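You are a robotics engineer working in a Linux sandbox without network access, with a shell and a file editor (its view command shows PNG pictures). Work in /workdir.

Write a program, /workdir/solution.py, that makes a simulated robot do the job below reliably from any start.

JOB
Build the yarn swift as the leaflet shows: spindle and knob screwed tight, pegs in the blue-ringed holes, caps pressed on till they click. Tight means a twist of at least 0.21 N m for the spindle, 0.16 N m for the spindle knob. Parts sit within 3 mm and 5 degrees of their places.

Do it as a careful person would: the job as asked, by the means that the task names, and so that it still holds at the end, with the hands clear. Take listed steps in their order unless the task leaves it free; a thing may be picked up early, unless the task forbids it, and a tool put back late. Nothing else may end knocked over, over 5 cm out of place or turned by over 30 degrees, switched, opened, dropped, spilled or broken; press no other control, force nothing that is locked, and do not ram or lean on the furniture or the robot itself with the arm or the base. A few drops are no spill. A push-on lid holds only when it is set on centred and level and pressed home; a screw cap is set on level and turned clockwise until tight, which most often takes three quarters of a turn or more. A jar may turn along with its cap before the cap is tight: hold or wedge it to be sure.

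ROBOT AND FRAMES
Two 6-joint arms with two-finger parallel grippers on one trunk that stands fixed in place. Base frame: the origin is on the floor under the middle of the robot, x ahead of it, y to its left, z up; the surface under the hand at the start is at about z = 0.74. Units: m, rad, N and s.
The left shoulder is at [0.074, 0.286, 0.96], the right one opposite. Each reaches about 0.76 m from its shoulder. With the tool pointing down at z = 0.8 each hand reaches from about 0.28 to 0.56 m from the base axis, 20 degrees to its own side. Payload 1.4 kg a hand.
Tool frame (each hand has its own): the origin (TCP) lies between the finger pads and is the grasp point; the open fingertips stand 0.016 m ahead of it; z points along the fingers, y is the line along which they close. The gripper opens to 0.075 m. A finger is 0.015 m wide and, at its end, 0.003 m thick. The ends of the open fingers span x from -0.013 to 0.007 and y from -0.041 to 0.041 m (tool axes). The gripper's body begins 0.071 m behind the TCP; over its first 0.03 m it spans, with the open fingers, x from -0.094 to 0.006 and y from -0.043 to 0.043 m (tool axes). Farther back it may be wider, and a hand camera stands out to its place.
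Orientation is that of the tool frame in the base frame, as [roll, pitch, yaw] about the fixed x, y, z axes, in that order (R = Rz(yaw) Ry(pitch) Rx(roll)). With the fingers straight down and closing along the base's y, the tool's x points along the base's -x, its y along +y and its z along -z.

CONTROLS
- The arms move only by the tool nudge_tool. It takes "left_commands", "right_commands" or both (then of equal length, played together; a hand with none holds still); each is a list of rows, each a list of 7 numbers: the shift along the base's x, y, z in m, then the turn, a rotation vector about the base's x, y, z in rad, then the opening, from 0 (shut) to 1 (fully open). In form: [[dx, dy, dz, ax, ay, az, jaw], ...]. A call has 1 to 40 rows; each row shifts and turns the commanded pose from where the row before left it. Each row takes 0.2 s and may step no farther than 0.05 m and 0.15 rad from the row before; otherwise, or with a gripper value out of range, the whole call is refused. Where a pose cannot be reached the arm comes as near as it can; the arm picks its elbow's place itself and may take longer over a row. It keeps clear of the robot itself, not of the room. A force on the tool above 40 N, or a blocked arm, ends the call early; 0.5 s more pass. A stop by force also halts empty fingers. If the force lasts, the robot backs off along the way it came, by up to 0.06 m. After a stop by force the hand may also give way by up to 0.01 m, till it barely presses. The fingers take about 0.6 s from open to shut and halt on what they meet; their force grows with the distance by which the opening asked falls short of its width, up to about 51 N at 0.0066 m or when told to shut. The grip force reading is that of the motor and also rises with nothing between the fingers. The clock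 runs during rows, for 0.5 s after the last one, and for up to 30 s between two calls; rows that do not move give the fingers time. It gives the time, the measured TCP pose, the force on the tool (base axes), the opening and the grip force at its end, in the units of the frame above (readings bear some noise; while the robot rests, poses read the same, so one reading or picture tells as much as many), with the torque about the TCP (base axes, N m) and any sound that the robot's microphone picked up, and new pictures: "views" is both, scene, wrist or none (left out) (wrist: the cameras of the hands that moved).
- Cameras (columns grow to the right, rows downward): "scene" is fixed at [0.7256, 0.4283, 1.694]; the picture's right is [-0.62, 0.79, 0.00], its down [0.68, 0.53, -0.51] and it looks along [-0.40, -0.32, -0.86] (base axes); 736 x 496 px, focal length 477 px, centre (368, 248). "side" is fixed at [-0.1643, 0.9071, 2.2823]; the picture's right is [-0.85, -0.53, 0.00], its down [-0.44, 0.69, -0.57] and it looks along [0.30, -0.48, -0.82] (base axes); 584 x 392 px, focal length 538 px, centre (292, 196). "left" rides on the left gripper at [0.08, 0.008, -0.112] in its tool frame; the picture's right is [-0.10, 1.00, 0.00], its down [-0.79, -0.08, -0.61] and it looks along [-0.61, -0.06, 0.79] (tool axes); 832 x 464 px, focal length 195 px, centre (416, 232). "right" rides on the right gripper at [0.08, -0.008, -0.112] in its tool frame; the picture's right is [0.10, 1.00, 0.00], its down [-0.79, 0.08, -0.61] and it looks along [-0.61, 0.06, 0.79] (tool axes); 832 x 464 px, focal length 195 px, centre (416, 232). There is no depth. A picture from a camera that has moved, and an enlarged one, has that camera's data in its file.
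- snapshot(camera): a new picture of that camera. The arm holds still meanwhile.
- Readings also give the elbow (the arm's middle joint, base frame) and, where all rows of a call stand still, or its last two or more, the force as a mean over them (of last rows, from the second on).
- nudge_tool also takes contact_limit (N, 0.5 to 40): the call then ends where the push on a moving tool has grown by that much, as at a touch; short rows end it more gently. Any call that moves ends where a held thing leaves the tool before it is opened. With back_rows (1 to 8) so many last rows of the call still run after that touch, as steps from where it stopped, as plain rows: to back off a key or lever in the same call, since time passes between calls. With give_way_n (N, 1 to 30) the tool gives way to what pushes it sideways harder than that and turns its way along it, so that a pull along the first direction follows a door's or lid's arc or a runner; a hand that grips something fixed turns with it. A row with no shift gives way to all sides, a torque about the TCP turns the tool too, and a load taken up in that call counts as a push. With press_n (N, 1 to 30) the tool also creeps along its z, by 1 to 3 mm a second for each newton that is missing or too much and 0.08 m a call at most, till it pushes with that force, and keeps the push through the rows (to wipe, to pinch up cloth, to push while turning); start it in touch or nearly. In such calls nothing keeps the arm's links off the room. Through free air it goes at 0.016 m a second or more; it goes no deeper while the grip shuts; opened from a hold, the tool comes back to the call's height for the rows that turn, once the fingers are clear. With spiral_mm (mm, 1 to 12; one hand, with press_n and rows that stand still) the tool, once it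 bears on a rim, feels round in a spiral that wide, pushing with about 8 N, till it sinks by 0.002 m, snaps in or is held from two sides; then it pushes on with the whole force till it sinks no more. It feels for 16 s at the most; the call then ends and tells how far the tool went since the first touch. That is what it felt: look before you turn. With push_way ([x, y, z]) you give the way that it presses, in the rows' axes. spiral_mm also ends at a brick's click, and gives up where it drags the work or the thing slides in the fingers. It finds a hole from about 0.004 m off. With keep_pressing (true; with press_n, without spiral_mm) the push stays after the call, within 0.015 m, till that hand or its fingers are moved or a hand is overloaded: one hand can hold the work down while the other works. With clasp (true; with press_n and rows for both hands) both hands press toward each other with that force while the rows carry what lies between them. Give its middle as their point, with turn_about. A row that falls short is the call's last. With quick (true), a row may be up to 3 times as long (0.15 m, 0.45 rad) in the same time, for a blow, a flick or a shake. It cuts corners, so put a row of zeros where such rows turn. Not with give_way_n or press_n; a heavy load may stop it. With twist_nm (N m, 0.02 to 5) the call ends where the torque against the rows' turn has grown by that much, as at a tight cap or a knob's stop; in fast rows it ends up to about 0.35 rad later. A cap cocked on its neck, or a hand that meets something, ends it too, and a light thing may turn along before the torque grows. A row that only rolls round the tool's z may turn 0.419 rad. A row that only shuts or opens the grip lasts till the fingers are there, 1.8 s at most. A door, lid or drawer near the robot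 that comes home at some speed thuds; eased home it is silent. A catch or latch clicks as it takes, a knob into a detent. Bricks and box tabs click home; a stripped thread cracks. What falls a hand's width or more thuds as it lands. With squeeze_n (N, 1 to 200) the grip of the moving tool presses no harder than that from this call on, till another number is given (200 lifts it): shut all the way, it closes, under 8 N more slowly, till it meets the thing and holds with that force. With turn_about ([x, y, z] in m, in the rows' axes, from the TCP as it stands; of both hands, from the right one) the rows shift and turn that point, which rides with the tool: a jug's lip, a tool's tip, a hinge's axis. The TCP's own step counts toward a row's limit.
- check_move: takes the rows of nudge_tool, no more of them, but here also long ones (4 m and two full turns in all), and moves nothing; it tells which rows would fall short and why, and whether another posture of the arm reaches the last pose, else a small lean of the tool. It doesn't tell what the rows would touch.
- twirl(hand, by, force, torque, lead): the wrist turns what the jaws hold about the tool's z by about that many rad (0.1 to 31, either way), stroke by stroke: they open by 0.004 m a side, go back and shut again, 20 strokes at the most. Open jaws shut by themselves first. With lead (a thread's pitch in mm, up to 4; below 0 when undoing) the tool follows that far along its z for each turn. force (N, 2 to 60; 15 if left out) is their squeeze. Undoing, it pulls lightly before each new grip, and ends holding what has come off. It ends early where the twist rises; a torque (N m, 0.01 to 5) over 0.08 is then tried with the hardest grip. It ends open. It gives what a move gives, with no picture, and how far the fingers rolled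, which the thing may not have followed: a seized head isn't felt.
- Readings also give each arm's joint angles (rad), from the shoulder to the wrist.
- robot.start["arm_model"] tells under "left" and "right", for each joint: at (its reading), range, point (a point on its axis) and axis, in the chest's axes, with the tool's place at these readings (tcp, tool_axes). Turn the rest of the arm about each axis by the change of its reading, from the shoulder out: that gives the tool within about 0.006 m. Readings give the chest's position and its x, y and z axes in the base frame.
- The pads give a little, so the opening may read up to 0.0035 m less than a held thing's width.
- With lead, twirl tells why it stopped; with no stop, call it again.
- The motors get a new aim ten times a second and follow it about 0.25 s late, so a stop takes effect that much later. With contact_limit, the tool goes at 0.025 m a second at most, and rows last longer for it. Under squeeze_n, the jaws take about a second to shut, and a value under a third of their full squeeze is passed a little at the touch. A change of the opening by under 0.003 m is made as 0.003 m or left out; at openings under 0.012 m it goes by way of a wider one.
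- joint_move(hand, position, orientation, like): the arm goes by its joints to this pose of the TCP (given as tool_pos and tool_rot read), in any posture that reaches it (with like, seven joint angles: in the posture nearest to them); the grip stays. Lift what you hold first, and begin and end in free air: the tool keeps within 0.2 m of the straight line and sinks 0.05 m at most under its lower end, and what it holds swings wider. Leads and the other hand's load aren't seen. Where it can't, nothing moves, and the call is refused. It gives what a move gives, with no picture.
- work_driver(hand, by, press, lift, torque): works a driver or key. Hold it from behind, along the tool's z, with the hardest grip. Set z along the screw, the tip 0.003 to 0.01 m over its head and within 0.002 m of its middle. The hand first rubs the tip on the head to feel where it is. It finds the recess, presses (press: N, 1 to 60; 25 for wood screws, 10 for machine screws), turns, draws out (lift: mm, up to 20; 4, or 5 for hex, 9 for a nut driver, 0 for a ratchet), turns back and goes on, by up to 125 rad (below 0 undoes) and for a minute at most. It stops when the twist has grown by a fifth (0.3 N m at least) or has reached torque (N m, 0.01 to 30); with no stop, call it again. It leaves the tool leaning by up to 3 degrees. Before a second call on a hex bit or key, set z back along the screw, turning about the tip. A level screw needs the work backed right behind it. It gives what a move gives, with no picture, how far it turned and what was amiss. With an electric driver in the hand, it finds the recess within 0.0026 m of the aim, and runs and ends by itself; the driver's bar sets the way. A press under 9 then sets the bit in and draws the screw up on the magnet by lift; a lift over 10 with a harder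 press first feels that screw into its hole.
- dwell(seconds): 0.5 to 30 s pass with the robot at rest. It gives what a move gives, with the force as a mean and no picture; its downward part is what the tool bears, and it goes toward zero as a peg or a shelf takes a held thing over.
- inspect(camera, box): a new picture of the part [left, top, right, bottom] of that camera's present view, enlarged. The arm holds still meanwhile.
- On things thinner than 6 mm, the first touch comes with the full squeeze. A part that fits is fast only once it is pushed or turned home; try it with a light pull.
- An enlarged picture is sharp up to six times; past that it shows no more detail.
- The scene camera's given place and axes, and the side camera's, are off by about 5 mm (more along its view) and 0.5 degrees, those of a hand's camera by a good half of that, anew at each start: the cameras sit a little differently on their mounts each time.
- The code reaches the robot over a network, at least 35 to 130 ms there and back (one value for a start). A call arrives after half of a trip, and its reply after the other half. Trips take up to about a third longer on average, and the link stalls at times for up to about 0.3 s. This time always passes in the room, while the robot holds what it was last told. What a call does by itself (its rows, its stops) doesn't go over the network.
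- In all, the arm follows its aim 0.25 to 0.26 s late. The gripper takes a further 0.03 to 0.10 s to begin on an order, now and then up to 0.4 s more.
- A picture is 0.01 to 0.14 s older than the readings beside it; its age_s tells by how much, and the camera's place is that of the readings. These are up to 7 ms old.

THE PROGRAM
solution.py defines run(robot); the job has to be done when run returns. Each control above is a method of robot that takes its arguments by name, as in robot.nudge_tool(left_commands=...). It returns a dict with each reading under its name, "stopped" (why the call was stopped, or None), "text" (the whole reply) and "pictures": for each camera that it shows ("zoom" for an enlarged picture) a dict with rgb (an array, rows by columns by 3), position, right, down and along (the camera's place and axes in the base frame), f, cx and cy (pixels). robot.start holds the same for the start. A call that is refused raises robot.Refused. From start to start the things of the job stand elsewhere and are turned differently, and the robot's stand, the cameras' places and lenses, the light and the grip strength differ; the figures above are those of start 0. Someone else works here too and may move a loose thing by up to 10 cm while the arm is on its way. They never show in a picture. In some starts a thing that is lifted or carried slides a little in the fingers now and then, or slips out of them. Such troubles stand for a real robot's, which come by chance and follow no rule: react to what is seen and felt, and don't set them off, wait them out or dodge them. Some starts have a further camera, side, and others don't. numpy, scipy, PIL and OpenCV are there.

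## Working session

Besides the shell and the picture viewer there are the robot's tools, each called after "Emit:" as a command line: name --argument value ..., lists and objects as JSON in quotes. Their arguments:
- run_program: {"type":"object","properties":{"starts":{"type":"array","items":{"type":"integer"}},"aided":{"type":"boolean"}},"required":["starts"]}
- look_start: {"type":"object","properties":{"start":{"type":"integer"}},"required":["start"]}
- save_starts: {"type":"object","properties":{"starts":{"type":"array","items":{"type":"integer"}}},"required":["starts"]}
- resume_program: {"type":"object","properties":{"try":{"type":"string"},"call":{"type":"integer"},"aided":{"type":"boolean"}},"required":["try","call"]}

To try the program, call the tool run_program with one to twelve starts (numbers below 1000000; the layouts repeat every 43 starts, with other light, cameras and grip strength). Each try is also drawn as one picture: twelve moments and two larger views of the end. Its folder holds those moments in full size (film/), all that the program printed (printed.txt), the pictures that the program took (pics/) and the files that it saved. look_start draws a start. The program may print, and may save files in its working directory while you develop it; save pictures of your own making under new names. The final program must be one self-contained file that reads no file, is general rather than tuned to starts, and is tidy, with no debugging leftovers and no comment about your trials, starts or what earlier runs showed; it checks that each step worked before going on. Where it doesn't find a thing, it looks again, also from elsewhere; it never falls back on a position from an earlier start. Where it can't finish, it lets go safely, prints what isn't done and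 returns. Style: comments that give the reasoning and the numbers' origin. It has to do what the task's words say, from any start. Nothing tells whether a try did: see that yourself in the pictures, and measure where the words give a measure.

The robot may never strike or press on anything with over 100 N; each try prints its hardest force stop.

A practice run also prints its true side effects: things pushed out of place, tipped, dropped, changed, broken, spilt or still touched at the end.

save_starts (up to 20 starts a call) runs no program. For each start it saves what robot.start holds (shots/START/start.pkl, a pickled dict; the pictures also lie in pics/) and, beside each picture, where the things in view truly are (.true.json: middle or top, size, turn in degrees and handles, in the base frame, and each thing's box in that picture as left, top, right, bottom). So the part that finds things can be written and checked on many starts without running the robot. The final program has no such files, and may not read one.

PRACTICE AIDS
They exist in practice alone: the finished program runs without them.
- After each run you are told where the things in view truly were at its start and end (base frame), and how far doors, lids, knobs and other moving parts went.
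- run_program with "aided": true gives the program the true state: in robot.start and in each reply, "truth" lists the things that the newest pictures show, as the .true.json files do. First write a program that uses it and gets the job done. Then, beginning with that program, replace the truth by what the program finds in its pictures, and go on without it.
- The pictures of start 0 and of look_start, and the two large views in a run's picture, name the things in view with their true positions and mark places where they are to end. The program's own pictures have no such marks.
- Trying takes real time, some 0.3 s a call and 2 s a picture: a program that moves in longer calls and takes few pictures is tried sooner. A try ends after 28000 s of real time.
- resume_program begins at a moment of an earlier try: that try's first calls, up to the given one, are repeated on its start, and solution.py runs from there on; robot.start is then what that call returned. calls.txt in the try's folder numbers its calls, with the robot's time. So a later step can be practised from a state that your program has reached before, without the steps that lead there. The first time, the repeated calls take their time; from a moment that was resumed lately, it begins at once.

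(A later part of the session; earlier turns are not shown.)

```bash
cd /workdir; cat src/d_kinematics.py src/e_arm.py src/f_search.py
```

```text
# ---------------------------------------------------------------- kinematics
# Lengths (m) and ranges are those of robot.start["arm_model"]. The joints, from the shoulder out:
# swing about z, three bends in the arm's plane, a sideways tilt, and the roll.

SHOULDER = np.array([0.02, 0, 0])
LINKS = np.array([0.264, 0.2523, 0.074])
ELBOW_KINK = 0.2403
WRIST_TO_TCP = np.array([0.0443, 0, 0.1667])
LOWEST = np.array([-2.58, -1.535, 0.035, -1.535, -1.535, -2.059])
HIGHEST = np.array([2.58, 2.059, 3.054, 1.535, 1.535, 2.059])
DOWN = np.diag([-1.0, 1.0, -1.0])


def skeleton(q):
    """Shoulder, elbow, wrist bend and wrist, in the frame of the arm's foot."""
    leans = np.array([q[1], q[1] + q[2] - ELBOW_KINK, q[1] + q[2] + q[3]])
    links = LINKS[:, None] * np.c_[np.sin(leans), np.zeros(3), np.cos(leans)]
    return np.cumsum(np.vstack([SHOULDER, links]), 0) @ rot(Z * q[0]).T


def forward(q):
    R = rot(Z * q[0]) @ rot(Y * (q[1] + q[2] + q[3])) @ rot(X * q[4]) @ rot(Z * q[5])
    return pose(skeleton(q)[-1] + R @ WRIST_TO_TCP, R)


def inverse(T):
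    """The elbow-up joint angles for a TCP pose, or for an array of poses; one too far away gives a straight arm."""
    x, y, z = np.moveaxis(T[..., :3, 3] - T[..., :3, :3] @ WRIST_TO_TCP, -1, 0)
    heading = np.arctan2(y, x)
    cos, sin = np.cos(heading)[..., None], np.sin(heading)[..., None]
    ahead, aside = cos * T[..., 0, :3] + sin * T[..., 1, :3], cos * T[..., 1, :3] - sin * T[..., 0, :3]
    pitch = np.arctan2(ahead[..., 2], T[..., 2, 2]) % (2 * np.pi)
    out, up = np.hypot(x, y) - SHOULDER[0] - LINKS[2] * np.sin(pitch), z - LINKS[2] * np.cos(pitch)
    bend = np.arccos(np.clip((out ** 2 + up ** 2 - LINKS[0] ** 2 - LINKS[1] ** 2) / (2 * LINKS[0] * LINKS[1]), -1, 1))
    lean = np.arctan2(out, up) - np.arctan2(LINKS[1] * np.sin(bend), LINKS[0] + LINKS[1] * np.cos(bend))
    elbow = bend + ELBOW_KINK
    return np.stack([heading, lean, elbow, pitch - lean - elbow, -np.arcsin(np.clip(aside[..., 2], -1, 1)),
                     np.arctan2(aside[..., 0], aside[..., 1])], -1)


def slack(q):
    """How far the joints are from their limits (rad), and the wrist (0.1 m) from where the arm is too straight to lift well."""
    stretch = LINKS[:2].sum() * (np.cos(0.3 / 2) - np.cos((q[..., 2] - ELBOW_KINK) / 2))
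    return np.minimum(np.minimum(q - LOWEST, HIGHEST - q).min(-1), stretch / 0.1)


# ---------------------------------------------------------------- an arm, and where it truly is

# The ways in which an arm differs from its readings, as slices of one error vector: each joint's
# zero, the pose of the arm's foot, the camera on its mount, each joint's backlash, and what is left
# over at one resting place. A Kalman filter learns them from every picture of the hand's camera.
ZEROS, FOOT, MOUNT, BACKLASH, PASSING = (slice(i, i + 6) for i in range(0, 30, 6))
ERROR_SPREAD = np.r_[np.array([1.5, 1.5, 1.5, 3, 2, 3]) * DEG, [10 * MM] * 3, [1 * DEG] * 3,
                     [1.5 * MM] * 3, [0.3 * DEG] * 3, [0.1 * DEG] * 6, [0.07 * DEG] * 6]
# Each joint is a spring (N m / rad) with dry friction. Both follow from how far the readings trail
# the command, in free air and against the table.
STIFFNESS = np.array([80, 80, 80, 10, 10, 10])
FULL_OPENING = 0.075


def friction(q):
    """How far short of its aim each joint stops. The shoulder's friction grows with the reach that it bears."""
    return np.array([0.19, 0.35 + 0.8 * norm(forward(q)[:2, 3]), 0.3, 0.25, 0.33, 0.29]) * DEG


class Arm:
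    def __init__(self, robot, side):
        self.robot, self.side = robot, side
        start = robot.start
        self.chest = pose(start["chest position"], np.array(start["chest axes"]).T)
        self.foot = self.chest @ pose([0.06, 0.3 if side == "left" else -0.3, 0])
        self.mirror = np.ones(6) if side == "left" else np.array([-1, 1, 1, 1, -1, -1])
        self.error, self.doubt = np.zeros(30), np.diag(ERROR_SPREAD ** 2)
        self.q = self.read_joints(start)
        self.mount = inv(self.foot @ forward(self.q)) @ camera_pose(start["pictures"][side])
        self.aim, self.way, self.opening = self.q.copy(), np.zeros(6), FULL_OPENING
        self.camera = Body(side + " camera")
        self.hand = Body(side + " hand", parent=self.camera)
        self.held, self.sounds, self.mishaps = None, "", []
        self.take_in(start)

    # ---- readings

    def read_joints(self, reply):
        turn = Rotation.from_euler("xyz", reply[self.side + "_tool_rot"]).as_matrix()
        return inverse(inv(self.foot) @ pose(reply[self.side + "_tool_pos"], turn))

    def take_in(self, reply):
        q = self.read_joints(reply)
        moved, self.q, self.reply = q - self.q, q, reply
        self.way = np.clip(self.way + moved / (0.15 * DEG), -1, 1)
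        keep = np.ones(30)
        keep[PASSING] = np.exp(-np.abs(moved) / (1.5 * DEG))
        self.error *= keep
        self.doubt = self.doubt * np.outer(keep, keep) + np.diag((1 - keep ** 2) * ERROR_SPREAD ** 2)
        self.doubt[ZEROS, ZEROS] += np.eye(6) * (0.05 * DEG) ** 2 * norm(moved)
        self.width = reply[self.side + "_grip_width"]
        self.sounds += "".join(line for line in reply["text"].splitlines() if line.startswith("heard"))
        self.hand.shape = hand_shape(round(self.width / MM))
        self.place_bodies()

    def true_tcp(self, q, error=None):
        error = self.error if error is None else error
        return stepped(self.foot, error[FOOT]) @ forward(q + error[ZEROS] - error[BACKLASH] * self.way + error[PASSING])

    def true_camera(self, error):
        return self.true_tcp(self.q, error) @ stepped(self.mount, error[MOUNT])

    def place_bodies(self):
        T = self.true_camera(self.error)
        self.rates = np.array([step_between(T, self.true_camera(self.error + 1e-5 * e)) for e in np.eye(30)]).T / 1e-5
        self.camera.put(T, self.rates @ self.doubt @ self.rates.T + spread(0.1, 0.1, 0.02, 0.02))
        self.hand.put(self.true_tcp(self.q))
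        self.expected = T, self.camera.cov

    def learn(self):
        """Take over what a fit has made of the camera's pose."""
        T, cov = self.expected
        gain = self.doubt @ self.rates.T @ np.linalg.inv(cov)
        self.error = self.error + gain @ step_between(T, self.camera.T)
        self.doubt = self.doubt - gain @ (cov - self.camera.cov) @ gain.T
        self.place_bodies()

    def joints_for(self, T):
        """The readings at which the TCP is truly at T."""
        error = self.error
        return inverse(inv(stepped(self.foot, error[FOOT])) @ T) - error[ZEROS] + error[BACKLASH] * self.way - error[PASSING]

    @property
    def grasp(self):
        """The hand's pose in the frame of what it holds."""
        return inv(self.held.T) @ self.hand.T

    def outline(self, q, opening=None):
        """The hand, wrist, forearm and upper arm as bodies, at these readings."""
        hand = Body("hand", hand_shape(round((self.width if opening is None else opening) / MM)), self.true_tcp(q))
        joints = apply(stepped(self.foot, self.error[FOOT]), skeleton(q + self.error[ZEROS]))
        across = self.foot[:3, :3] @ rot(Z * (q + self.error[ZEROS])[0]) @ Y
        links = [Body("link", shape, pose(a, np.c_[np.cross(across, along), across, along]))
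                 for shape, a, along in zip(LINK_SHAPES, joints, unit(np.diff(joints, axis=0)))]
        return [hand, *links[::-1]]

    # ---- moving

    def spring(self, q, force, point, torque=np.zeros(3)):
        """How far the aim must lie past q to exert this force, at this point of the tool frame, and torque."""
        T = forward(q) @ pose(point)
        rates = np.array([step_between(T, forward(q + 1e-5 * e) @ pose(point)) for e in np.eye(6)]) / 1e-5
        return rates @ np.r_[force, torque] / STIFFNESS

    def sag(self, q):
        if self.held is None:
            return np.zeros(6)
        return self.spring(q, Z * self.held.shape.weight, apply(inv(self.grasp), self.held.shape.middle))

    def send(self, aims):
        """Take the commanded pose through these joint angles, one row for each."""
        for first in range(0, len(aims), 40):
            poses = [self.foot @ forward(q) for q in [self.aim, *aims[first:first + 40]]]
            rows = [[*map(float, step_between(a, b)), self.opening / FULL_OPENING] for a, b in zip(poses, poses[1:])]
            try:
                self.take_in(self.robot.nudge_tool(**{self.side + "_commands": rows}))
            except self.robot.Refused as refusal:
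                raise Trouble(f"a move was refused: {refusal}") from None
            self.aim = self.q if self.reply["stopped"] else aims[first:first + 40][-1]
            if self.held and self.width < 0.005:
                raise Lost(self.held)
            if self.reply["stopped"] or ("leant on" in self.reply["text"] and not self.near_mishap()):
                self.mishaps.append(self.q)
                raise Trouble(f"the {self.side} arm met something: {self.reply['stopped'] or 'it leant on it'}")

    def near_mishap(self):
        """Whether the arm is still on its way out from its last mishap."""
        return any(norm(self.q - q) < 0.3 for q in self.mishaps[-1:])

    def run(self, path, pace):
        """Take the aim through a path of joint angles, in rows of up to 0.04 m and 0.13 rad at full pace."""
        aims = [self.aim]
        for q in path:
            start = aims[-1]
            poses = [forward(start + (q - start) * share) for share in np.linspace(0, 1, 7)]
            steps = [step_between(a, b) for a, b in zip(poses, poses[1:])]
            count = int(6 * max(max(norm(step[:3]) / 0.04, norm(step[3:]) / 0.13) for step in steps) / pace) + 1
            aims += [start + (q - start) * (i + 1) / count for i in range(count)]
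        self.send(aims[1:])

    def steer(self, path, pace=1.0, press=None):
        """Take the readings through a path: each joint is aimed past its goal by its sag and friction.

        With press, it is aimed farther still, so that the held part bears down with so many newtons.
        """
        aims, last = [], self.q
        lag = np.clip(self.aim - self.q - self.sag(self.q), -friction(self.q), friction(self.q))
        for q in path:
            share = np.clip((q - last) / (0.1 * DEG), -1, 1)
            lag = lag + np.abs(share) * (np.sign(share) * friction(q) - lag)
            aims.append(q + self.sag(q) + lag + (self.spring(q, -Z * press, self.working_point) if press else 0))
            last = q
        self.run(aims, pace)
        if press is None:
            # What is still amiss in free air shows where the command really stands; a millimetre or two are mere scatter.
            far = norm((forward(self.q) - forward(last))[:3, 3]) > 0.006
            if far: print("AMISS", off(forward(self.q), forward(last)))  #dbg
            self.aim = self.aim + (0.8 if far else 0.2) * (self.q - last)

    @property
    def working_point(self):
        return inv(self.grasp)[:3, 3] if self.held else np.zeros(3)

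    def line(self, T, pace=0.5, press=None):
        """Move the TCP straight to its true pose T."""
        step = step_between(self.hand.T, T)
        count = int(max(norm(step[:3]) / 0.02, norm(step[3:]) / 0.1)) + 1
        path = [self.joints_for(stepped(self.hand.T, step * (i + 1) / count)) for i in range(count)]
        self.steer(path, pace, press)

    def rise(self, height):
        """Lift what is held, or draw the fingers off, by as much of this height as the arm reaches."""
        for share in (1, 0.7, 0.4):
            T = shifted(self.hand.T, Z * height * share) if self.held else backed_off(self.hand.T, height * share)
            if slack(self.joints_for(T)) > -0.02:
                return self.line(T)

    def jaws(self, opening):
        self.opening = float(np.clip(opening, 0, FULL_OPENING))
        self.send([self.aim] * 2)


# ---------------------------------------------------------------- finding things anywhere in a picture

TABLE_TOP = 0.74
# The tilts (degrees) at which each part comes to rest on a flat top, or leans on the edge of a plate.
TILTS = {SPINDLE: (0, 105), KNOB: (0, 52, 90, 180), BUSH: (0, 20), CAP: (0, 25, 90, 180), PEG: (90,),
         **dict.fromkeys((PALE_FOOT, DARK_FOOT, PALE_ARM, DARK_ARM), (0, 30, -30, 90, -90, 180))}


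class Evidence:
    """For each pixel, at half size: how much better a colour would suit it than what is known to lie there.

    Once the table is known, the room beyond it doesn't count.
    """

    def __init__(self, picture, things):
        self.picture = picture
        width, height = picture.size // 2
        tones = tones_of(cv2.resize(picture.rgb[:height * 2, :width * 2], (width, height), interpolation=cv2.INTER_AREA))
        tones = tones.reshape(-1, 3)
        self.rays = picture.rays(np.stack(np.meshgrid(np.arange(width), np.arange(height)), -1).reshape(-1, 2) * 2 + 1)
        self.depth, owner, _, known, _ = trace(things + picture.robot, picture.camera.p, self.rays)

        # Exposure and colour cast differ from picture to picture; the mat and the grey plates tell them.
        leeway = np.c_[np.full(len(PALETTE), 0.22), 0.04 + 0.22 * np.abs(PALETTE[:, 1:])].astype(np.float32)
        presumed = np.where(owner < 0, COLOUR["mat"] if not things else -1, known)
        offset = tones - PALETTE[presumed]
        plain = np.isin(presumed, [COLOUR["mat"], COLOUR["grey"]]) & (np.abs(offset / leeway[presumed])[:, 1:] < 1.7).all(1)
        palette = PALETTE + (np.median(offset[plain], 0) if plain.sum() > 50 else np.median(offset[:, 0]) * X)
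        burnt_out = tones_of(np.full(3, 255))
        palette[palette[:, 0] > burnt_out[0]] = burnt_out
        self.cost = np.stack([np.log1p(np.square((tones - colour) / room) @ np.full(3, 1 / 3, np.float32))
                              for colour, room in zip(palette.astype(np.float32), leeway)], 1)
        self.unknown = self.cost.min(1) + 1
        self.standing = np.minimum(self.unknown, np.where(owner < 0, np.inf, self.cost[np.arange(len(known)), known]))
        self.depth[(owner >= len(things)) | ((known < 0) & bool(things))] = 0

    def add(self, body):
        depth, _, _, known, _ = trace([body], self.picture.camera.p, self.rays)
        nearer = np.flatnonzero(depth < self.depth)
        self.depth[nearer] = depth[nearer] * (known[nearer] >= 0)
        self.standing[nearer] = np.minimum(self.unknown[nearer], self.cost[nearer, known[nearer]])

    def at(self, points, colours):
        """The gain at these points, from -0.5 to 1, and whether they would be seen."""
        picture = self.picture
        seen = apply(inv(picture.camera.T).astype(np.float32), points.astype(np.float32))
        width, height = picture.size // 2
        scale = np.float32(picture.f / 2) / np.maximum(seen[..., 2], 1e-3)
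        column, row = ((seen[..., i] * scale + np.float32(picture.centre[i] / 2)).astype(np.int32) for i in (0, 1))
        inside = (column > 0) & (column < width) & (row > 0) & (row < height)
        index = (row * width + column) * inside
        inside &= np.sqrt(np.square(seen) @ np.ones(3, np.float32)) < self.depth[index] + 0.004
        return np.clip(self.standing[index] - self.cost[index, colours], -0.5, 1) * inside, inside


def support(views, points, colours):
    """How well the views bear out these colours at each row of points: each view adds 1 at best."""
    return np.sum([view.at(points, colours)[0].mean(-1) for view in views], 0)


def yaws(first, last, step):
    return np.array([rot(Z * a * DEG) for a in np.arange(first, last + 0.1, step)])


def likely_poses(views, shape, turns, floors, count, random):
    """Distinct poses in which the shape, turned in one of these ways and on one of these floors, suits the views."""
    points, colours = shape.filling
    points = points - shape.bulk
    step = np.clip(np.sort(shape.high - shape.low)[1] / 3, 0.006, 0.05)
    grid = np.stack(np.meshgrid(np.arange(0.1, 1.0, step), np.arange(-0.8, 0.8, step)), -1).reshape(-1, 2)
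    heights = -((shape.corners - shape.bulk) @ turns.transpose(0, 2, 1))[..., 2].min(1)

    # Only places near the shape's main colour are worth trying in every turn.
    places = np.vstack([np.c_[grid, np.full(len(grid), floor)] for floor in floors])
    around = random.normal(0, step, (12, 3)) * [1, 1, 0] + Z * heights.mean()
    promise = np.sum([view.at(places[:, None] + around, np.bincount(colours).argmax())[0].clip(0).sum(1) for view in views], 0)
    places = places[np.argsort(-promise)[:max(300, 200000 // (len(turns) * 60))]]
    middles = np.vstack([places + Z * height for height in heights])
    scores = np.concatenate([support(views, places[:, None] + Z * height + points[:60] @ turn.T, colours[:60])
                             for turn, height in zip(turns, heights)])

    # Each of the best is bettered by drawing poses round it, ever closer, and taking the mean of the best.
    poses = []
    for _ in range(4 * count):
        if len(poses) == count or scores.max() <= 0:
            break
        middle, turn = middles[scores.argmax()], turns[scores.argmax() // len(places)]
        first = middle
        for size in (1, 0.8, 0.5, 0.3, 0.15):
            tries = middle + random.normal(0, size * (shape.high - shape.low) / 6, (60, 3)) @ turn.T * [1, 1, 0]
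            spins = Rotation.from_rotvec(random.normal(0, size * 0.05, (60, 1)) * Z).as_matrix() @ turn
            top = np.argsort(-support(views, tries[:, None] + points @ spins.transpose(0, 2, 1), colours))[:6]
            middle, turn = tries[top].mean(0), Rotation.from_matrix(spins[top]).mean().as_matrix()
        for place in (first, middle):
            scores[np.all(np.abs((middles - place) @ turn) < (shape.high - shape.low) / 3 + step, 1)] = 0
        if all(norm(apply(T, shape.bulk) - middle) > 0.015 for T in poses):
            poses.append(pose(middle - turn @ shape.bulk, turn))
    return poses


def other_poses(shape, T):
    """Other poses in which a thing may rest where it was seen: tilted any way if round, rolled or slid along if a bar."""
    if shape.is_round:
        turns = [turn @ rot(Y * tilt * DEG) for tilt in TILTS[shape] for turn in yaws(0, 330 if tilt % 180 else 0, 30)]
    else:
        turns = [T[:3, :3] @ rot(X * roll * DEG) for roll in TILTS.get(shape, (0,))]
    slides = np.arange(-0.105, 0.11, 0.015) if shape in TILTS and not shape.is_round else []
    return [pose(apply(T, shape.bulk) - turn @ shape.bulk, turn) for turn in turns] + [T @ pose(X * slide) for slide in slides]


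def gaps_under(points, things):
    """How high each point is over the table, a plate or a bar of the swift."""
    eye = points.mean(0) + 10 * Z
    floors = [thing for thing in things if thing.shape in (TABLE, RACK, REST)
              or (thing.goal and not thing.shape.is_round and thing.middle[2] < points[:, 2].min())]
    return np.minimum(trace(floors, eye, unit(points - eye))[0] - np.linalg.norm(points - eye, axis=1), points[:, 2] - TABLE_TOP)


def resting(body, things):
    """The body's pose at rest, and how sure that is: flat if it is then borne all round, else let down at its tilt."""
    tilt = angle(body.axis, Z)
    if not 40 * DEG < tilt < 140 * DEG:
        T = turned(body.T, swing(body.axis, Z * np.sign(body.axis[2])), body.middle)
        points = apply(T, body.shape.points)
        # An upright peg stands in a hole, on its shoulder.
        points = points[np.abs(points[:, 2] - points[:, 2].min() - TENON * (body.shape is PEG)) < 0.1 * MM]
        gaps = gaps_under(points, things)
        borne = (points - body.middle)[gaps < gaps.min() + 1 * MM]
        around = np.sort(np.arctan2(borne[:, 1], borne[:, 0]))
        if np.diff(around, append=around[0] + 2 * np.pi).max() < 178 * DEG:
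            return shifted(T, -Z * gaps.min()), spread(5, 0.7, 0.3, 3)
    more = min(np.array(TILTS[body.shape]) * DEG - tilt, key=abs)
    T = turned(body.T, rot(unit(np.cross(Z, body.axis)) * more * (body.shape.is_round and abs(more) < 10 * DEG)), body.middle)
    return shifted(T, -Z * gaps_under(apply(T, body.shape.points), things).min()), spread(5, 0.7, 2, 3)


def overlap(a, b):
    """The share of one body's bulk that lies inside another."""
    points = apply(inv(b.T) @ a.T, a.shape.filling[0])
    return np.mean(np.any([solid.height(points).max(1) < 0 for solid in b.shape.solids], 0))


def proof(shape, share):
    """What a matched share is worth. Half of a peg's edges fit along any pale bar."""
    return share ** 2 if shape is PEG else share


def settle(pictures, shape, T, cov, things):
    """The pose near T in which the shape's edges suit the pictures best: their matched share, and a body there."""
    def fitted(start, pictures, reaches, cov=cov):
        trial = Body("trial", shape, start, cov=cov)
        share, count = fit(pictures, [trial], [trial], things + [trial], reaches)[trial]
        # Few edges prove little, a part seldom lies on its side or its back, and it never sinks into the table.
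        seldom = angle(trial.axis, Z) > (135 if shape in (SPINDLE, KNOB, PEG) else 60) * DEG
        sunk = max(0, TABLE_TOP - apply(trial.T, shape.corners)[:, 2].min() - 0.03 * shape.radius)
        matched[trial] = share * count
        return proof(shape, share) * count / (count + 10) * (0.75 if seldom else 1) / (1 + (sunk / 0.01) ** 2), trial

    def sharpness(picture):
        distance = max(0.05, (T[:3, 3] - picture.camera.p) @ picture.camera.axis)
        return picture.holds(picture.project(T[:3, 3])) * picture.f / distance

    def share(trial):
        return trial[0]

    reaches, matched = (8, 4, 2, 1) if shape.is_round else (40, 20, 10, 5, 2), {}
    best = fitted(T, pictures, reaches)
    if best[0] < (0.75 if shape in TILTS else 0.6):
        nearest = sorted(pictures, key=sharpness)[-3:]
        starts = other_poses(shape, T if shape.is_round else best[1].T)
        trials = sorted((fitted(start, nearest, (8, 4)) for start in starts), key=share)
        other = max((fitted(trial.T, pictures, reaches[-4:]) for _, trial in trials[-4:]), key=share)
        # A pose doesn't win by hiding the edges that don't suit it.
        best = other if other[0] > best[0] + 0.04 and matched[other[1]] > 0.8 * matched[best[1]] else best
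    if shape in TILTS:
        T, cov = resting(best[1], things)
        trial = fitted(T, pictures, reaches[-3:], cov)
        best = trial if trial[0] > best[0] - 0.12 and T[2, 3] > best[1].p[2] - 0.02 else best
    return best


def find(bench, views, bodies):
    """Seek bodies of one colour anywhere in the views, and give them the places that suit them best together."""
    options = {}
    for shape in dict.fromkeys(body.shape for body in bodies):
        if shape.is_round:
            turns = yaws(0, 170, 10) @ rot(Y * 90 * DEG) if shape is PEG else yaws(0, 0, 1)
            tops = {round(bar.p[2] + bar.shape.solids[0].corners[:, 2].max(), 2) for bar in bench.things if bar.goal and not bar.shape.is_round}
            floors, cov = [TABLE_TOP, TABLE_TOP + RACK_PLATE, *tops], spread(6, 6, 15, 15)
        elif shape in TILTS:
            turns, floors, cov = yaws(0, 175, 5), [TABLE_TOP, TABLE_TOP + REST.high[2]], spread(25, 8, 8, 4)
        else:
            turns, floors, cov = yaws(-30, 30, 5), [TABLE_TOP], spread(25, 0.3, 0.1, 4)
        options[shape] = [(0.1, None)]
        # A peg that has slipped may have dropped into a hole.
        holes = [thing.T @ pose(hole) for thing in bench.things if shape is PEG
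                 for hole in {RACK: RACK_HOLES, PALE_ARM: BLUE_HOLES, DARK_ARM: BLUE_HOLES}.get(thing.shape, ())]
        for T in likely_poses(views, shape, turns, floors, 2 + len(bodies), bench.random) + holes:
            share, trial = settle([view.picture for view in views], shape, T, cov, bench.things)
            points, colours = shape.filling
            gain, seen = np.sum([np.mean(view.at(apply(trial.T, points), colours), 1) for view in views], 0)
            if max(overlap(trial, body) for body in bench.things) < 0.3 or shape not in TILTS:
                options[shape].append((share * np.sqrt(max(0, gain) / (seen + 0.3)), trial))

    @functools.cache
    def apart(a, b):
        return None in (a, b) or max(overlap(a, b), overlap(b, a)) < 0.15

    choices = [choice for choice in itertools.product(*(options[body.shape] for body in bodies))
               if all(apart(a, b) for (_, a), (_, b) in itertools.combinations(choice, 2))]
    for body, (_, trial) in zip(bodies, max(choices, key=lambda choice: sum(score for score, _ in choice))):
        if trial:
            body.put(trial.T, trial.cov + spread(2, 0.5, 0.2, 0.5))
            body.play = trial.play
            bench.things.append(body)
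            for view in views:
                view.add(body)
```

```bash
cd /workdir; cat src/g_bench.py src/h_survey.py
```

```text
# ---------------------------------------------------------------- looking and moving about the table

def clearance(movers, obstacle, enough):
    """The least distance between the movers and an obstacle, up to enough."""
    for mover in movers:
        if norm(mover.middle - obstacle.middle) - mover.shape.radius - obstacle.shape.radius < enough:
            T = inv(obstacle.T) @ mover.T
            enough = obstacle.shape.gap(apply(T, mover.shape.points), enough)
            enough = mover.shape.gap(apply(inv(T), obstacle.shape.points), enough) if enough > 0 else enough
    return enough


def room(movers, obstacles, enough):
    for obstacle in obstacles:
        enough = clearance(movers, obstacle, enough)
        if enough <= 0:
            break
    return enough


class Bench:
    """The arms and all that is known of the things on the table."""

    def __init__(self, robot):
        self.robot = robot
        self.left, self.right = self.arms = Arm(robot, "left"), Arm(robot, "right")
        self.stand = Body("stand", STAND, self.left.chest)
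        self.cameras = {name: Body(name, T=camera_pose(data), cov=spread(6, 6, 0.6, 0.6))
                        for name, data in robot.start["pictures"].items()} | {arm.side: arm.camera for arm in self.arms}
        self.frames = {name: Picture(data, self.cameras[name], []) for name, data in robot.start["pictures"].items()}
        self.things = []
        self.random = np.random.default_rng(0)

    def other(self, arm):
        return self.left if arm is self.right else self.right

    def picture(self, name, box=None):
        """A new picture from a hand's camera or a fixed one, whole or of an enlarged part."""
        if box is None:
            data = self.robot.snapshot(camera=name)["pictures"][name]
        else:
            data = self.robot.inspect(camera=name, box=box)["pictures"]["zoom"]
        robot = [self.stand]
        for arm in self.arms:
            robot += arm.outline(arm.q)[:3] if arm.side == name else arm.outline(arm.q)
            if arm.side == name:
                robot[-3].attach(arm.camera)
        return Picture(data, self.cameras[name], robot)

    def obstacles(self, arm, but=()):
        return [body for body in self.things if not any(body.rides_on(gone) for gone in (arm.camera, *but))] + [self.stand]

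    def zoom(self, name, points, margin):
        """An enlarged picture of the points and a margin (m) round them, or None if they are out of view."""
        wide = self.frames[name]
        pixels = wide.project(points)
        border = margin * wide.f / max(0.05, (np.mean(points, 0) - wide.camera.p) @ wide.camera.axis)
        low, high = pixels.min(0) - border, pixels.max(0) + border
        half = wide.size / 2 * np.clip(np.max((high - low) / wide.size), 1 / 6, 1)
        centre = np.clip((low + high) / 2, half, wide.size - half)
        return self.picture(name, [int(v) for v in (*(centre - half), *(centre + half))]) if wide.holds((low + high) / 2) else None

    def share(self, matches, body):
        """The matched share of a body and what can't spin on it; 1 if too little of them is in view to tell."""
        shares, counts = np.array([match for thing, match in matches.items()
                                   if thing is body or (thing.parent is body and thing.shape is not PALE_ARM)]).T
        return shares @ counts / counts.sum() if counts.sum() > (10 if body.shape.is_round else 40) else 1.0

    def reseat(self, arm, pictures, body):
        """Try the ways in which a body may have gone far and still match in part.

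        It may pivot or slide in the fingers, the cross may spin or rock by 4 degrees, and the base may be moved
        along a foot. Another pose is taken only if it matches well, and clearly better than the present one.
        """
        if body is arm.held:
            turns = range(-90, 91, 15) if body.shape.is_round else range(-24, 25, 8)
            slides = [0] if body.shape.radius < 0.05 else [-0.02, 0, 0.02]
            starts = [turned(body.T @ pose((Z if body.shape.is_round else X) * slide), rot(arm.hand.T[:3, 1] * turn * DEG), apply(arm.hand.T, PAD))
                      for turn in turns for slide in slides]
            cov = 4 * body.play
        elif body.shape is PALE_ARM:
            level, cov = flat(body.p, yaw_of(body.T)), spread(0.3, 0.3, 1, 5)
            starts = [level @ pose(R=rot(turn * DEG)) for turn in (*np.outer(range(-45, 46, 9), Z), 4 * X, -4 * X, 4 * Y, -4 * Y)]
        elif body.shape is PALE_FOOT:
            starts, cov = [body.T @ pose(way * slide) for way in (X, Y) for slide in np.arange(-0.1, 0.11, 0.02)], spread(10, 0.3, 0.1, 3)
        else:
            return
        fitted, trials = [thing for thing in self.things if thing.rides_on(body)], []
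        for T in [body.T, *starts]:
            body.put(T, cov)
            matches = fit(pictures, fitted, [body], self.things, (12, 6, 3, 1.5))
            score = sum((share - (0.5 if trials else 0.4)) * count for share, count in matches.values())
            trials.append((score if trials else max(score, 5), body.local))
        body.local = max(trials, key=lambda trial: trial[0])[1]

    def second_view(self, arm, points):
        """The points as the scene camera or the other hand's shows them, placed by what stands round them; or None."""
        robot = [self.stand, *self.left.outline(self.left.q), *self.right.outline(self.right.q)]
        around = np.vstack([points + 0.012 * way for way in (X, -X, Y, -Y, Z, -Z)])

        def worth(name):
            frame = self.frames[name]
            rays = around - frame.camera.p
            seen = (trace(robot, frame.camera.p, unit(rays))[0] > np.linalg.norm(rays, axis=1)) & frame.holds(frame.project(around), 10)
            return seen.mean() * frame.f / norm(rays[0]) * np.sin(angle(rays[0], around[0] - arm.camera.p))

        picture = self.zoom(max(("scene", self.other(arm).side), key=worth), points, 0.06)
        if picture:
            picture.keep().camera.cov = spread(5, 5, 0.3, 0.3)
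            still = [thing for thing in self.things if thing is not arm.held]
            shares, counts = np.array([*fit([picture], still, [picture.camera], self.things, (16, 8, 4, 2)).values()]).T
            picture.camera.cov = spread(5, 5, 0.3, 0.3)
            print(f"<{max(('scene', self.other(arm).side), key=worth)[0]} {shares @ counts / (counts.sum() + 30):.2f}", end=" ")  #dbg
            return picture if shares @ counts > 0.45 * (counts.sum() + 30) else None

    def look(self, arm, at, points):
        """Measure the hand's true pose and these bodies' poses in one fit, with the points enlarged.

        Where a body matches badly, the search is widened. One camera tells a small part's distance only to some
        millimetres, so a second one is asked where parts are to meet. Returns each body's matched share.
        """
        pictures = [self.picture(arm.side), *filter(None, [self.zoom(arm.side, points, 0.03)])]
        former, poor = [body.local for body in at], []
        for reaches in ((6, 3, 1.5, 0.8), (20, 12, 6, 3, 1.5, 0.8)):
            arm.place_bodies()
            for body, local in zip(at, former):
                body.local = local
            for body in at:
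                if body in poor:
                    self.reseat(arm, pictures, body)
                body.cov = body.play
            matches = fit(pictures, self.things, [arm.camera, *at], self.things, reaches)
            shares = {body: self.share(matches, body) for body in at}
            poor = [body for body in at if shares[body] < (0.7 if body is arm.held or body.shape is PALE_FOOT else 0.55)]
            if poor or len(at) == 1: shot(pictures, self.things, self.things, "look")  #dbg
            print(" ".join(f"{b.name} {shares[b]:.2f}/{matches[b][1]}" for b in at if shares[b] < 0.7 or b is arm.held), end=" ")  #dbg
            if not poor:
                break
        if len(at) > 1 and (second := self.second_view(arm, points)):
            before = {b: b.T for b in at}  #dbg
            arm.camera.cov = arm.expected[1]
            for body in at:
                body.cov = body.play
            fit([*pictures, second], self.things, [arm.camera, second.camera, *at], self.things, (10, 5, 2.5, 1.2, 0.8))
            if arm.held: print(off(arm.held.T, before[arm.held]).split(" |")[0] + ")>", end=" ")  #dbg
            pictures.append(second)  #dbg
        if len(at) > 1: shot(pictures, self.things, self.things, "look")  #dbg
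        arm.learn()
        return shares

    def travel(self, arm, goal):
        """Bring the arm to these readings by a way that keeps it and its load 15 mm from all else, or 5 mm at a pinch."""
        obstacles = self.obstacles(arm) + self.other(arm).outline(self.other(arm).q)
        load = [(body.shape, inv(arm.hand.T) @ body.T) for body in self.things if body.rides_on(arm.camera)]
        levers = np.array([0.55, 0.55, 0.45, 0.3, 0.25, 0.25 if load else 0.13])

        def room_at(q, enough):
            movers = arm.outline(q)[:3]
            return room(movers + [Body("load", shape, movers[0].T @ T) for shape, T in load], obstacles, enough)

        def raised(q, height):
            # Where straight up is out of reach, the whole arm is lifted about its shoulder.
            above = np.clip(arm.joints_for(shifted(arm.true_tcp(q), Z * height)), LOWEST + 0.1, HIGHEST - 0.1)
            return above if slack(above) > 0 else q - np.eye(6)[1] * height / levers[1]

        def detours():
            yield []
            for height in (0.03, 0.06, 0.1, 0.15):
                yield [raised(arm.q, height), raised(goal, height)]
            yield [raised(arm.q, 0.06), PARKED * arm.mirror, raised(goal, 0.06)]
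            for _ in range(100):
                heights = self.random.uniform(0, 0.15, 3)
                between = arm.q + (goal - arm.q) * self.random.uniform(0, 1, 6) + self.random.normal(0, 0.2, 6)
                yield [raised(arm.q, heights[0]), raised(between, heights[1]), raised(goal, heights[2])]

        # Where the way begins or ends close to something, the margin starts from there and grows after 4 cm.
        ends = [(q, room_at(q, 0.015) - 2 * MM) for q in (arm.q, goal)]
        for margin, growth in ((0.015, 0.15), (0.009, 0.08), (0.005, 0.03)):
            for vias in detours():
                path = [arm.q, *vias, goal]
                steps = np.vstack([np.linspace(a, b, int(norm((b - a) * levers) / 0.015) + 2) for a, b in zip(path, path[1:])])
                margins = np.min([gap + growth * (np.linalg.norm((steps - q) * levers, axis=1) - 0.04).clip(0) for q, gap in ends], 0)
                if all(slack(q) > -0.04 for q in vias) and all(
                        room_at(steps[i], 0.016) >= min(margins[i], margin) for i in self.random.permutation(len(steps))):
                    # The goal is given twice more, so that the arm has come to rest when it is read.
                    arm.steer(path[1:] + [goal] * 2, 0.8 if load else 1.0)
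                    return
        raise Trouble(f"no free way for the {arm.side} arm")


# ---------------------------------------------------------------- the survey

# Readings of the left arm (the right one mirrors them): folded out of the way with its camera on the middle
# of the table, and four views that cover its half of the table from 0.2 m above the pegs and turn every joint.
PARKED = np.array([0.95, -0.3, 1.85, 1.35, 0.85, 1.5])
VIEWS = np.array([[0.0, -0.25, 1.85, 1.2, 0, 0], [0.15, 0.3, 1.45, 1.2, 0.3, 1.5],
                  [-0.2, 0.25, 1.55, 1.25, -0.3, -1.5], [-0.8, 0.0, 1.75, 0.9, 0, 0.6]])


class Kit:
    """The parts of the swift, and the other things on the table."""

    def __init__(self):
        self.pale_foot, self.dark_foot = Body("pale foot", PALE_FOOT), Body("dark foot", DARK_FOOT)
        self.pale_arm, self.dark_arm = Body("pale arm", PALE_ARM), Body("dark arm", DARK_ARM)
        self.spindle, self.bush, self.knob = Body("spindle", SPINDLE), Body("bush", BUSH), Body("knob", KNOB)
        self.pegs, self.caps = [Body("peg", PEG) for _ in range(4)], [Body("cap", CAP) for _ in range(4)]
        self.rack, self.rest, self.leaflet = Body("rack", FULL_RACK), Body("rest", REST), Body("leaflet", LEAFLET)


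def park(bench, arm):
    if norm(arm.q - PARKED * arm.mirror) > 0.05:
        bench.travel(arm, PARKED * arm.mirror)


def find_table(picture):
    """The table lies where its mat takes in the most green, counted in squares of a centimetre."""
    grid = np.stack(np.meshgrid(np.arange(0, 1.4, 0.01), np.arange(-1.2, 1.2, 0.01), TABLE_TOP), -1)[:, :, 0]
    green = Evidence(picture, []).at(grid, COLOUR["mat"])[0].clip(-0.15)
    taken_in = cv2.boxFilter(green, -1, tuple(np.round(TABLE.solids[0].corners.max(0)[:2] * 200).astype(int)),
                             borderType=cv2.BORDER_CONSTANT)
    table = Body("table", TABLE, pose(grid.reshape(-1, 3)[taken_in.argmax()]), cov=spread(20, 0.3, 0.02, 0.5))
    if fit([picture], [table], [table, picture.camera], [table], (30, 15, 8, 4, 2))[table][0] < 0.3:
        raise Trouble("the table's edges weren't found")
    return table


def tour(bench, arm, views, reaches):
    """Take a picture at each view and learn the arm's errors from it. Returns them, placed by all that was learnt."""
    stills = []
    for view in views:
        bench.travel(arm, view * arm.mirror)
        picture = bench.picture(arm.side)
        fit([picture], bench.things, [arm.camera], bench.things, reaches[2 * bool(stills):])
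        arm.learn()
        stills.append((arm.q, picture.keep()))
    for q, picture in stills:
        picture.camera.put(arm.true_tcp(q) @ stepped(arm.mount, arm.error[MOUNT]), spread(4, 4, 0.6, 0.6))
    park(bench, arm)
    return [picture for _, picture in stills]


def other_views(bench, arm):
    return tour(bench, arm, VIEWS[1:] + bench.random.uniform(-0.15, 0.15, (3, 6)) * [2, 0.5, 0.5, 1, 1, 2], (12, 8, 5, 3, 2))


def find_groups(bench, pictures, groups, least):
    """Find what is missing of these groups, then fit all things and cameras together and drop the poor matches."""
    views = [Evidence(picture, bench.things) for picture in pictures]
    for group in groups:
        find(bench, views, [body for body in group if body not in bench.things])
    found = [body for group in groups for body in group if body in bench.things]
    for picture in pictures:
        picture.camera.cov = spread(4, 4, 0.6, 0.6)
    matches = fit(pictures, bench.things, found + [picture.camera for picture in pictures], bench.things, (8, 5, 3, 2))
    print(' '.join(f'{b.name} {matches[b][0]:.2f}' for b in found))  #dbg
    for body in found:
        share, count = matches[body]
        if proof(body.shape, share) < least or count < 15:
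            bench.things.remove(body)
    return [body for group in groups for body in group if body not in bench.things]


def survey(bench, kit):
    """The table, as the scene camera sees it, is the frame in which all else is measured."""
    for arm in bench.arms:
        park(bench, arm)
    pictures = [bench.picture("scene")]
    bench.things, kit.rack.shape = [find_table(pictures[0])], FULL_RACK
    for arm in bench.arms:
        pictures += tour(bench, arm, VIEWS, (80, 50, 30, 15, 8, 4, 2))

    def find_all(groups, needless=()):
        # The second round has better placed cameras; the later ones have new views as well.
        for number, least in enumerate((0.64, 0.6, 0.5, 0.35)):
            if number > 1:
                pictures.extend(picture for arm in bench.arms for picture in other_views(bench, arm))
            missing = [body for body in find_groups(bench, pictures, groups, least) if not number or body not in needless]
            if not missing:
                return
        raise Trouble(f"the {missing[0].name} wasn't found")

    find_all([[kit.leaflet], [kit.rack], [kit.pale_foot, kit.pale_arm], [kit.dark_foot, kit.dark_arm], [kit.rest]], [kit.rest])
    kit.rack.shape = RACK
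    for peg, hole in zip(kit.pegs, RACK_HOLES):
        peg.put(kit.rack.T @ pose(hole), spread(2, 1, 2, 2))
    bench.things += kit.pegs
    find_all([kit.caps, [kit.bush], [kit.spindle, kit.knob]])
```

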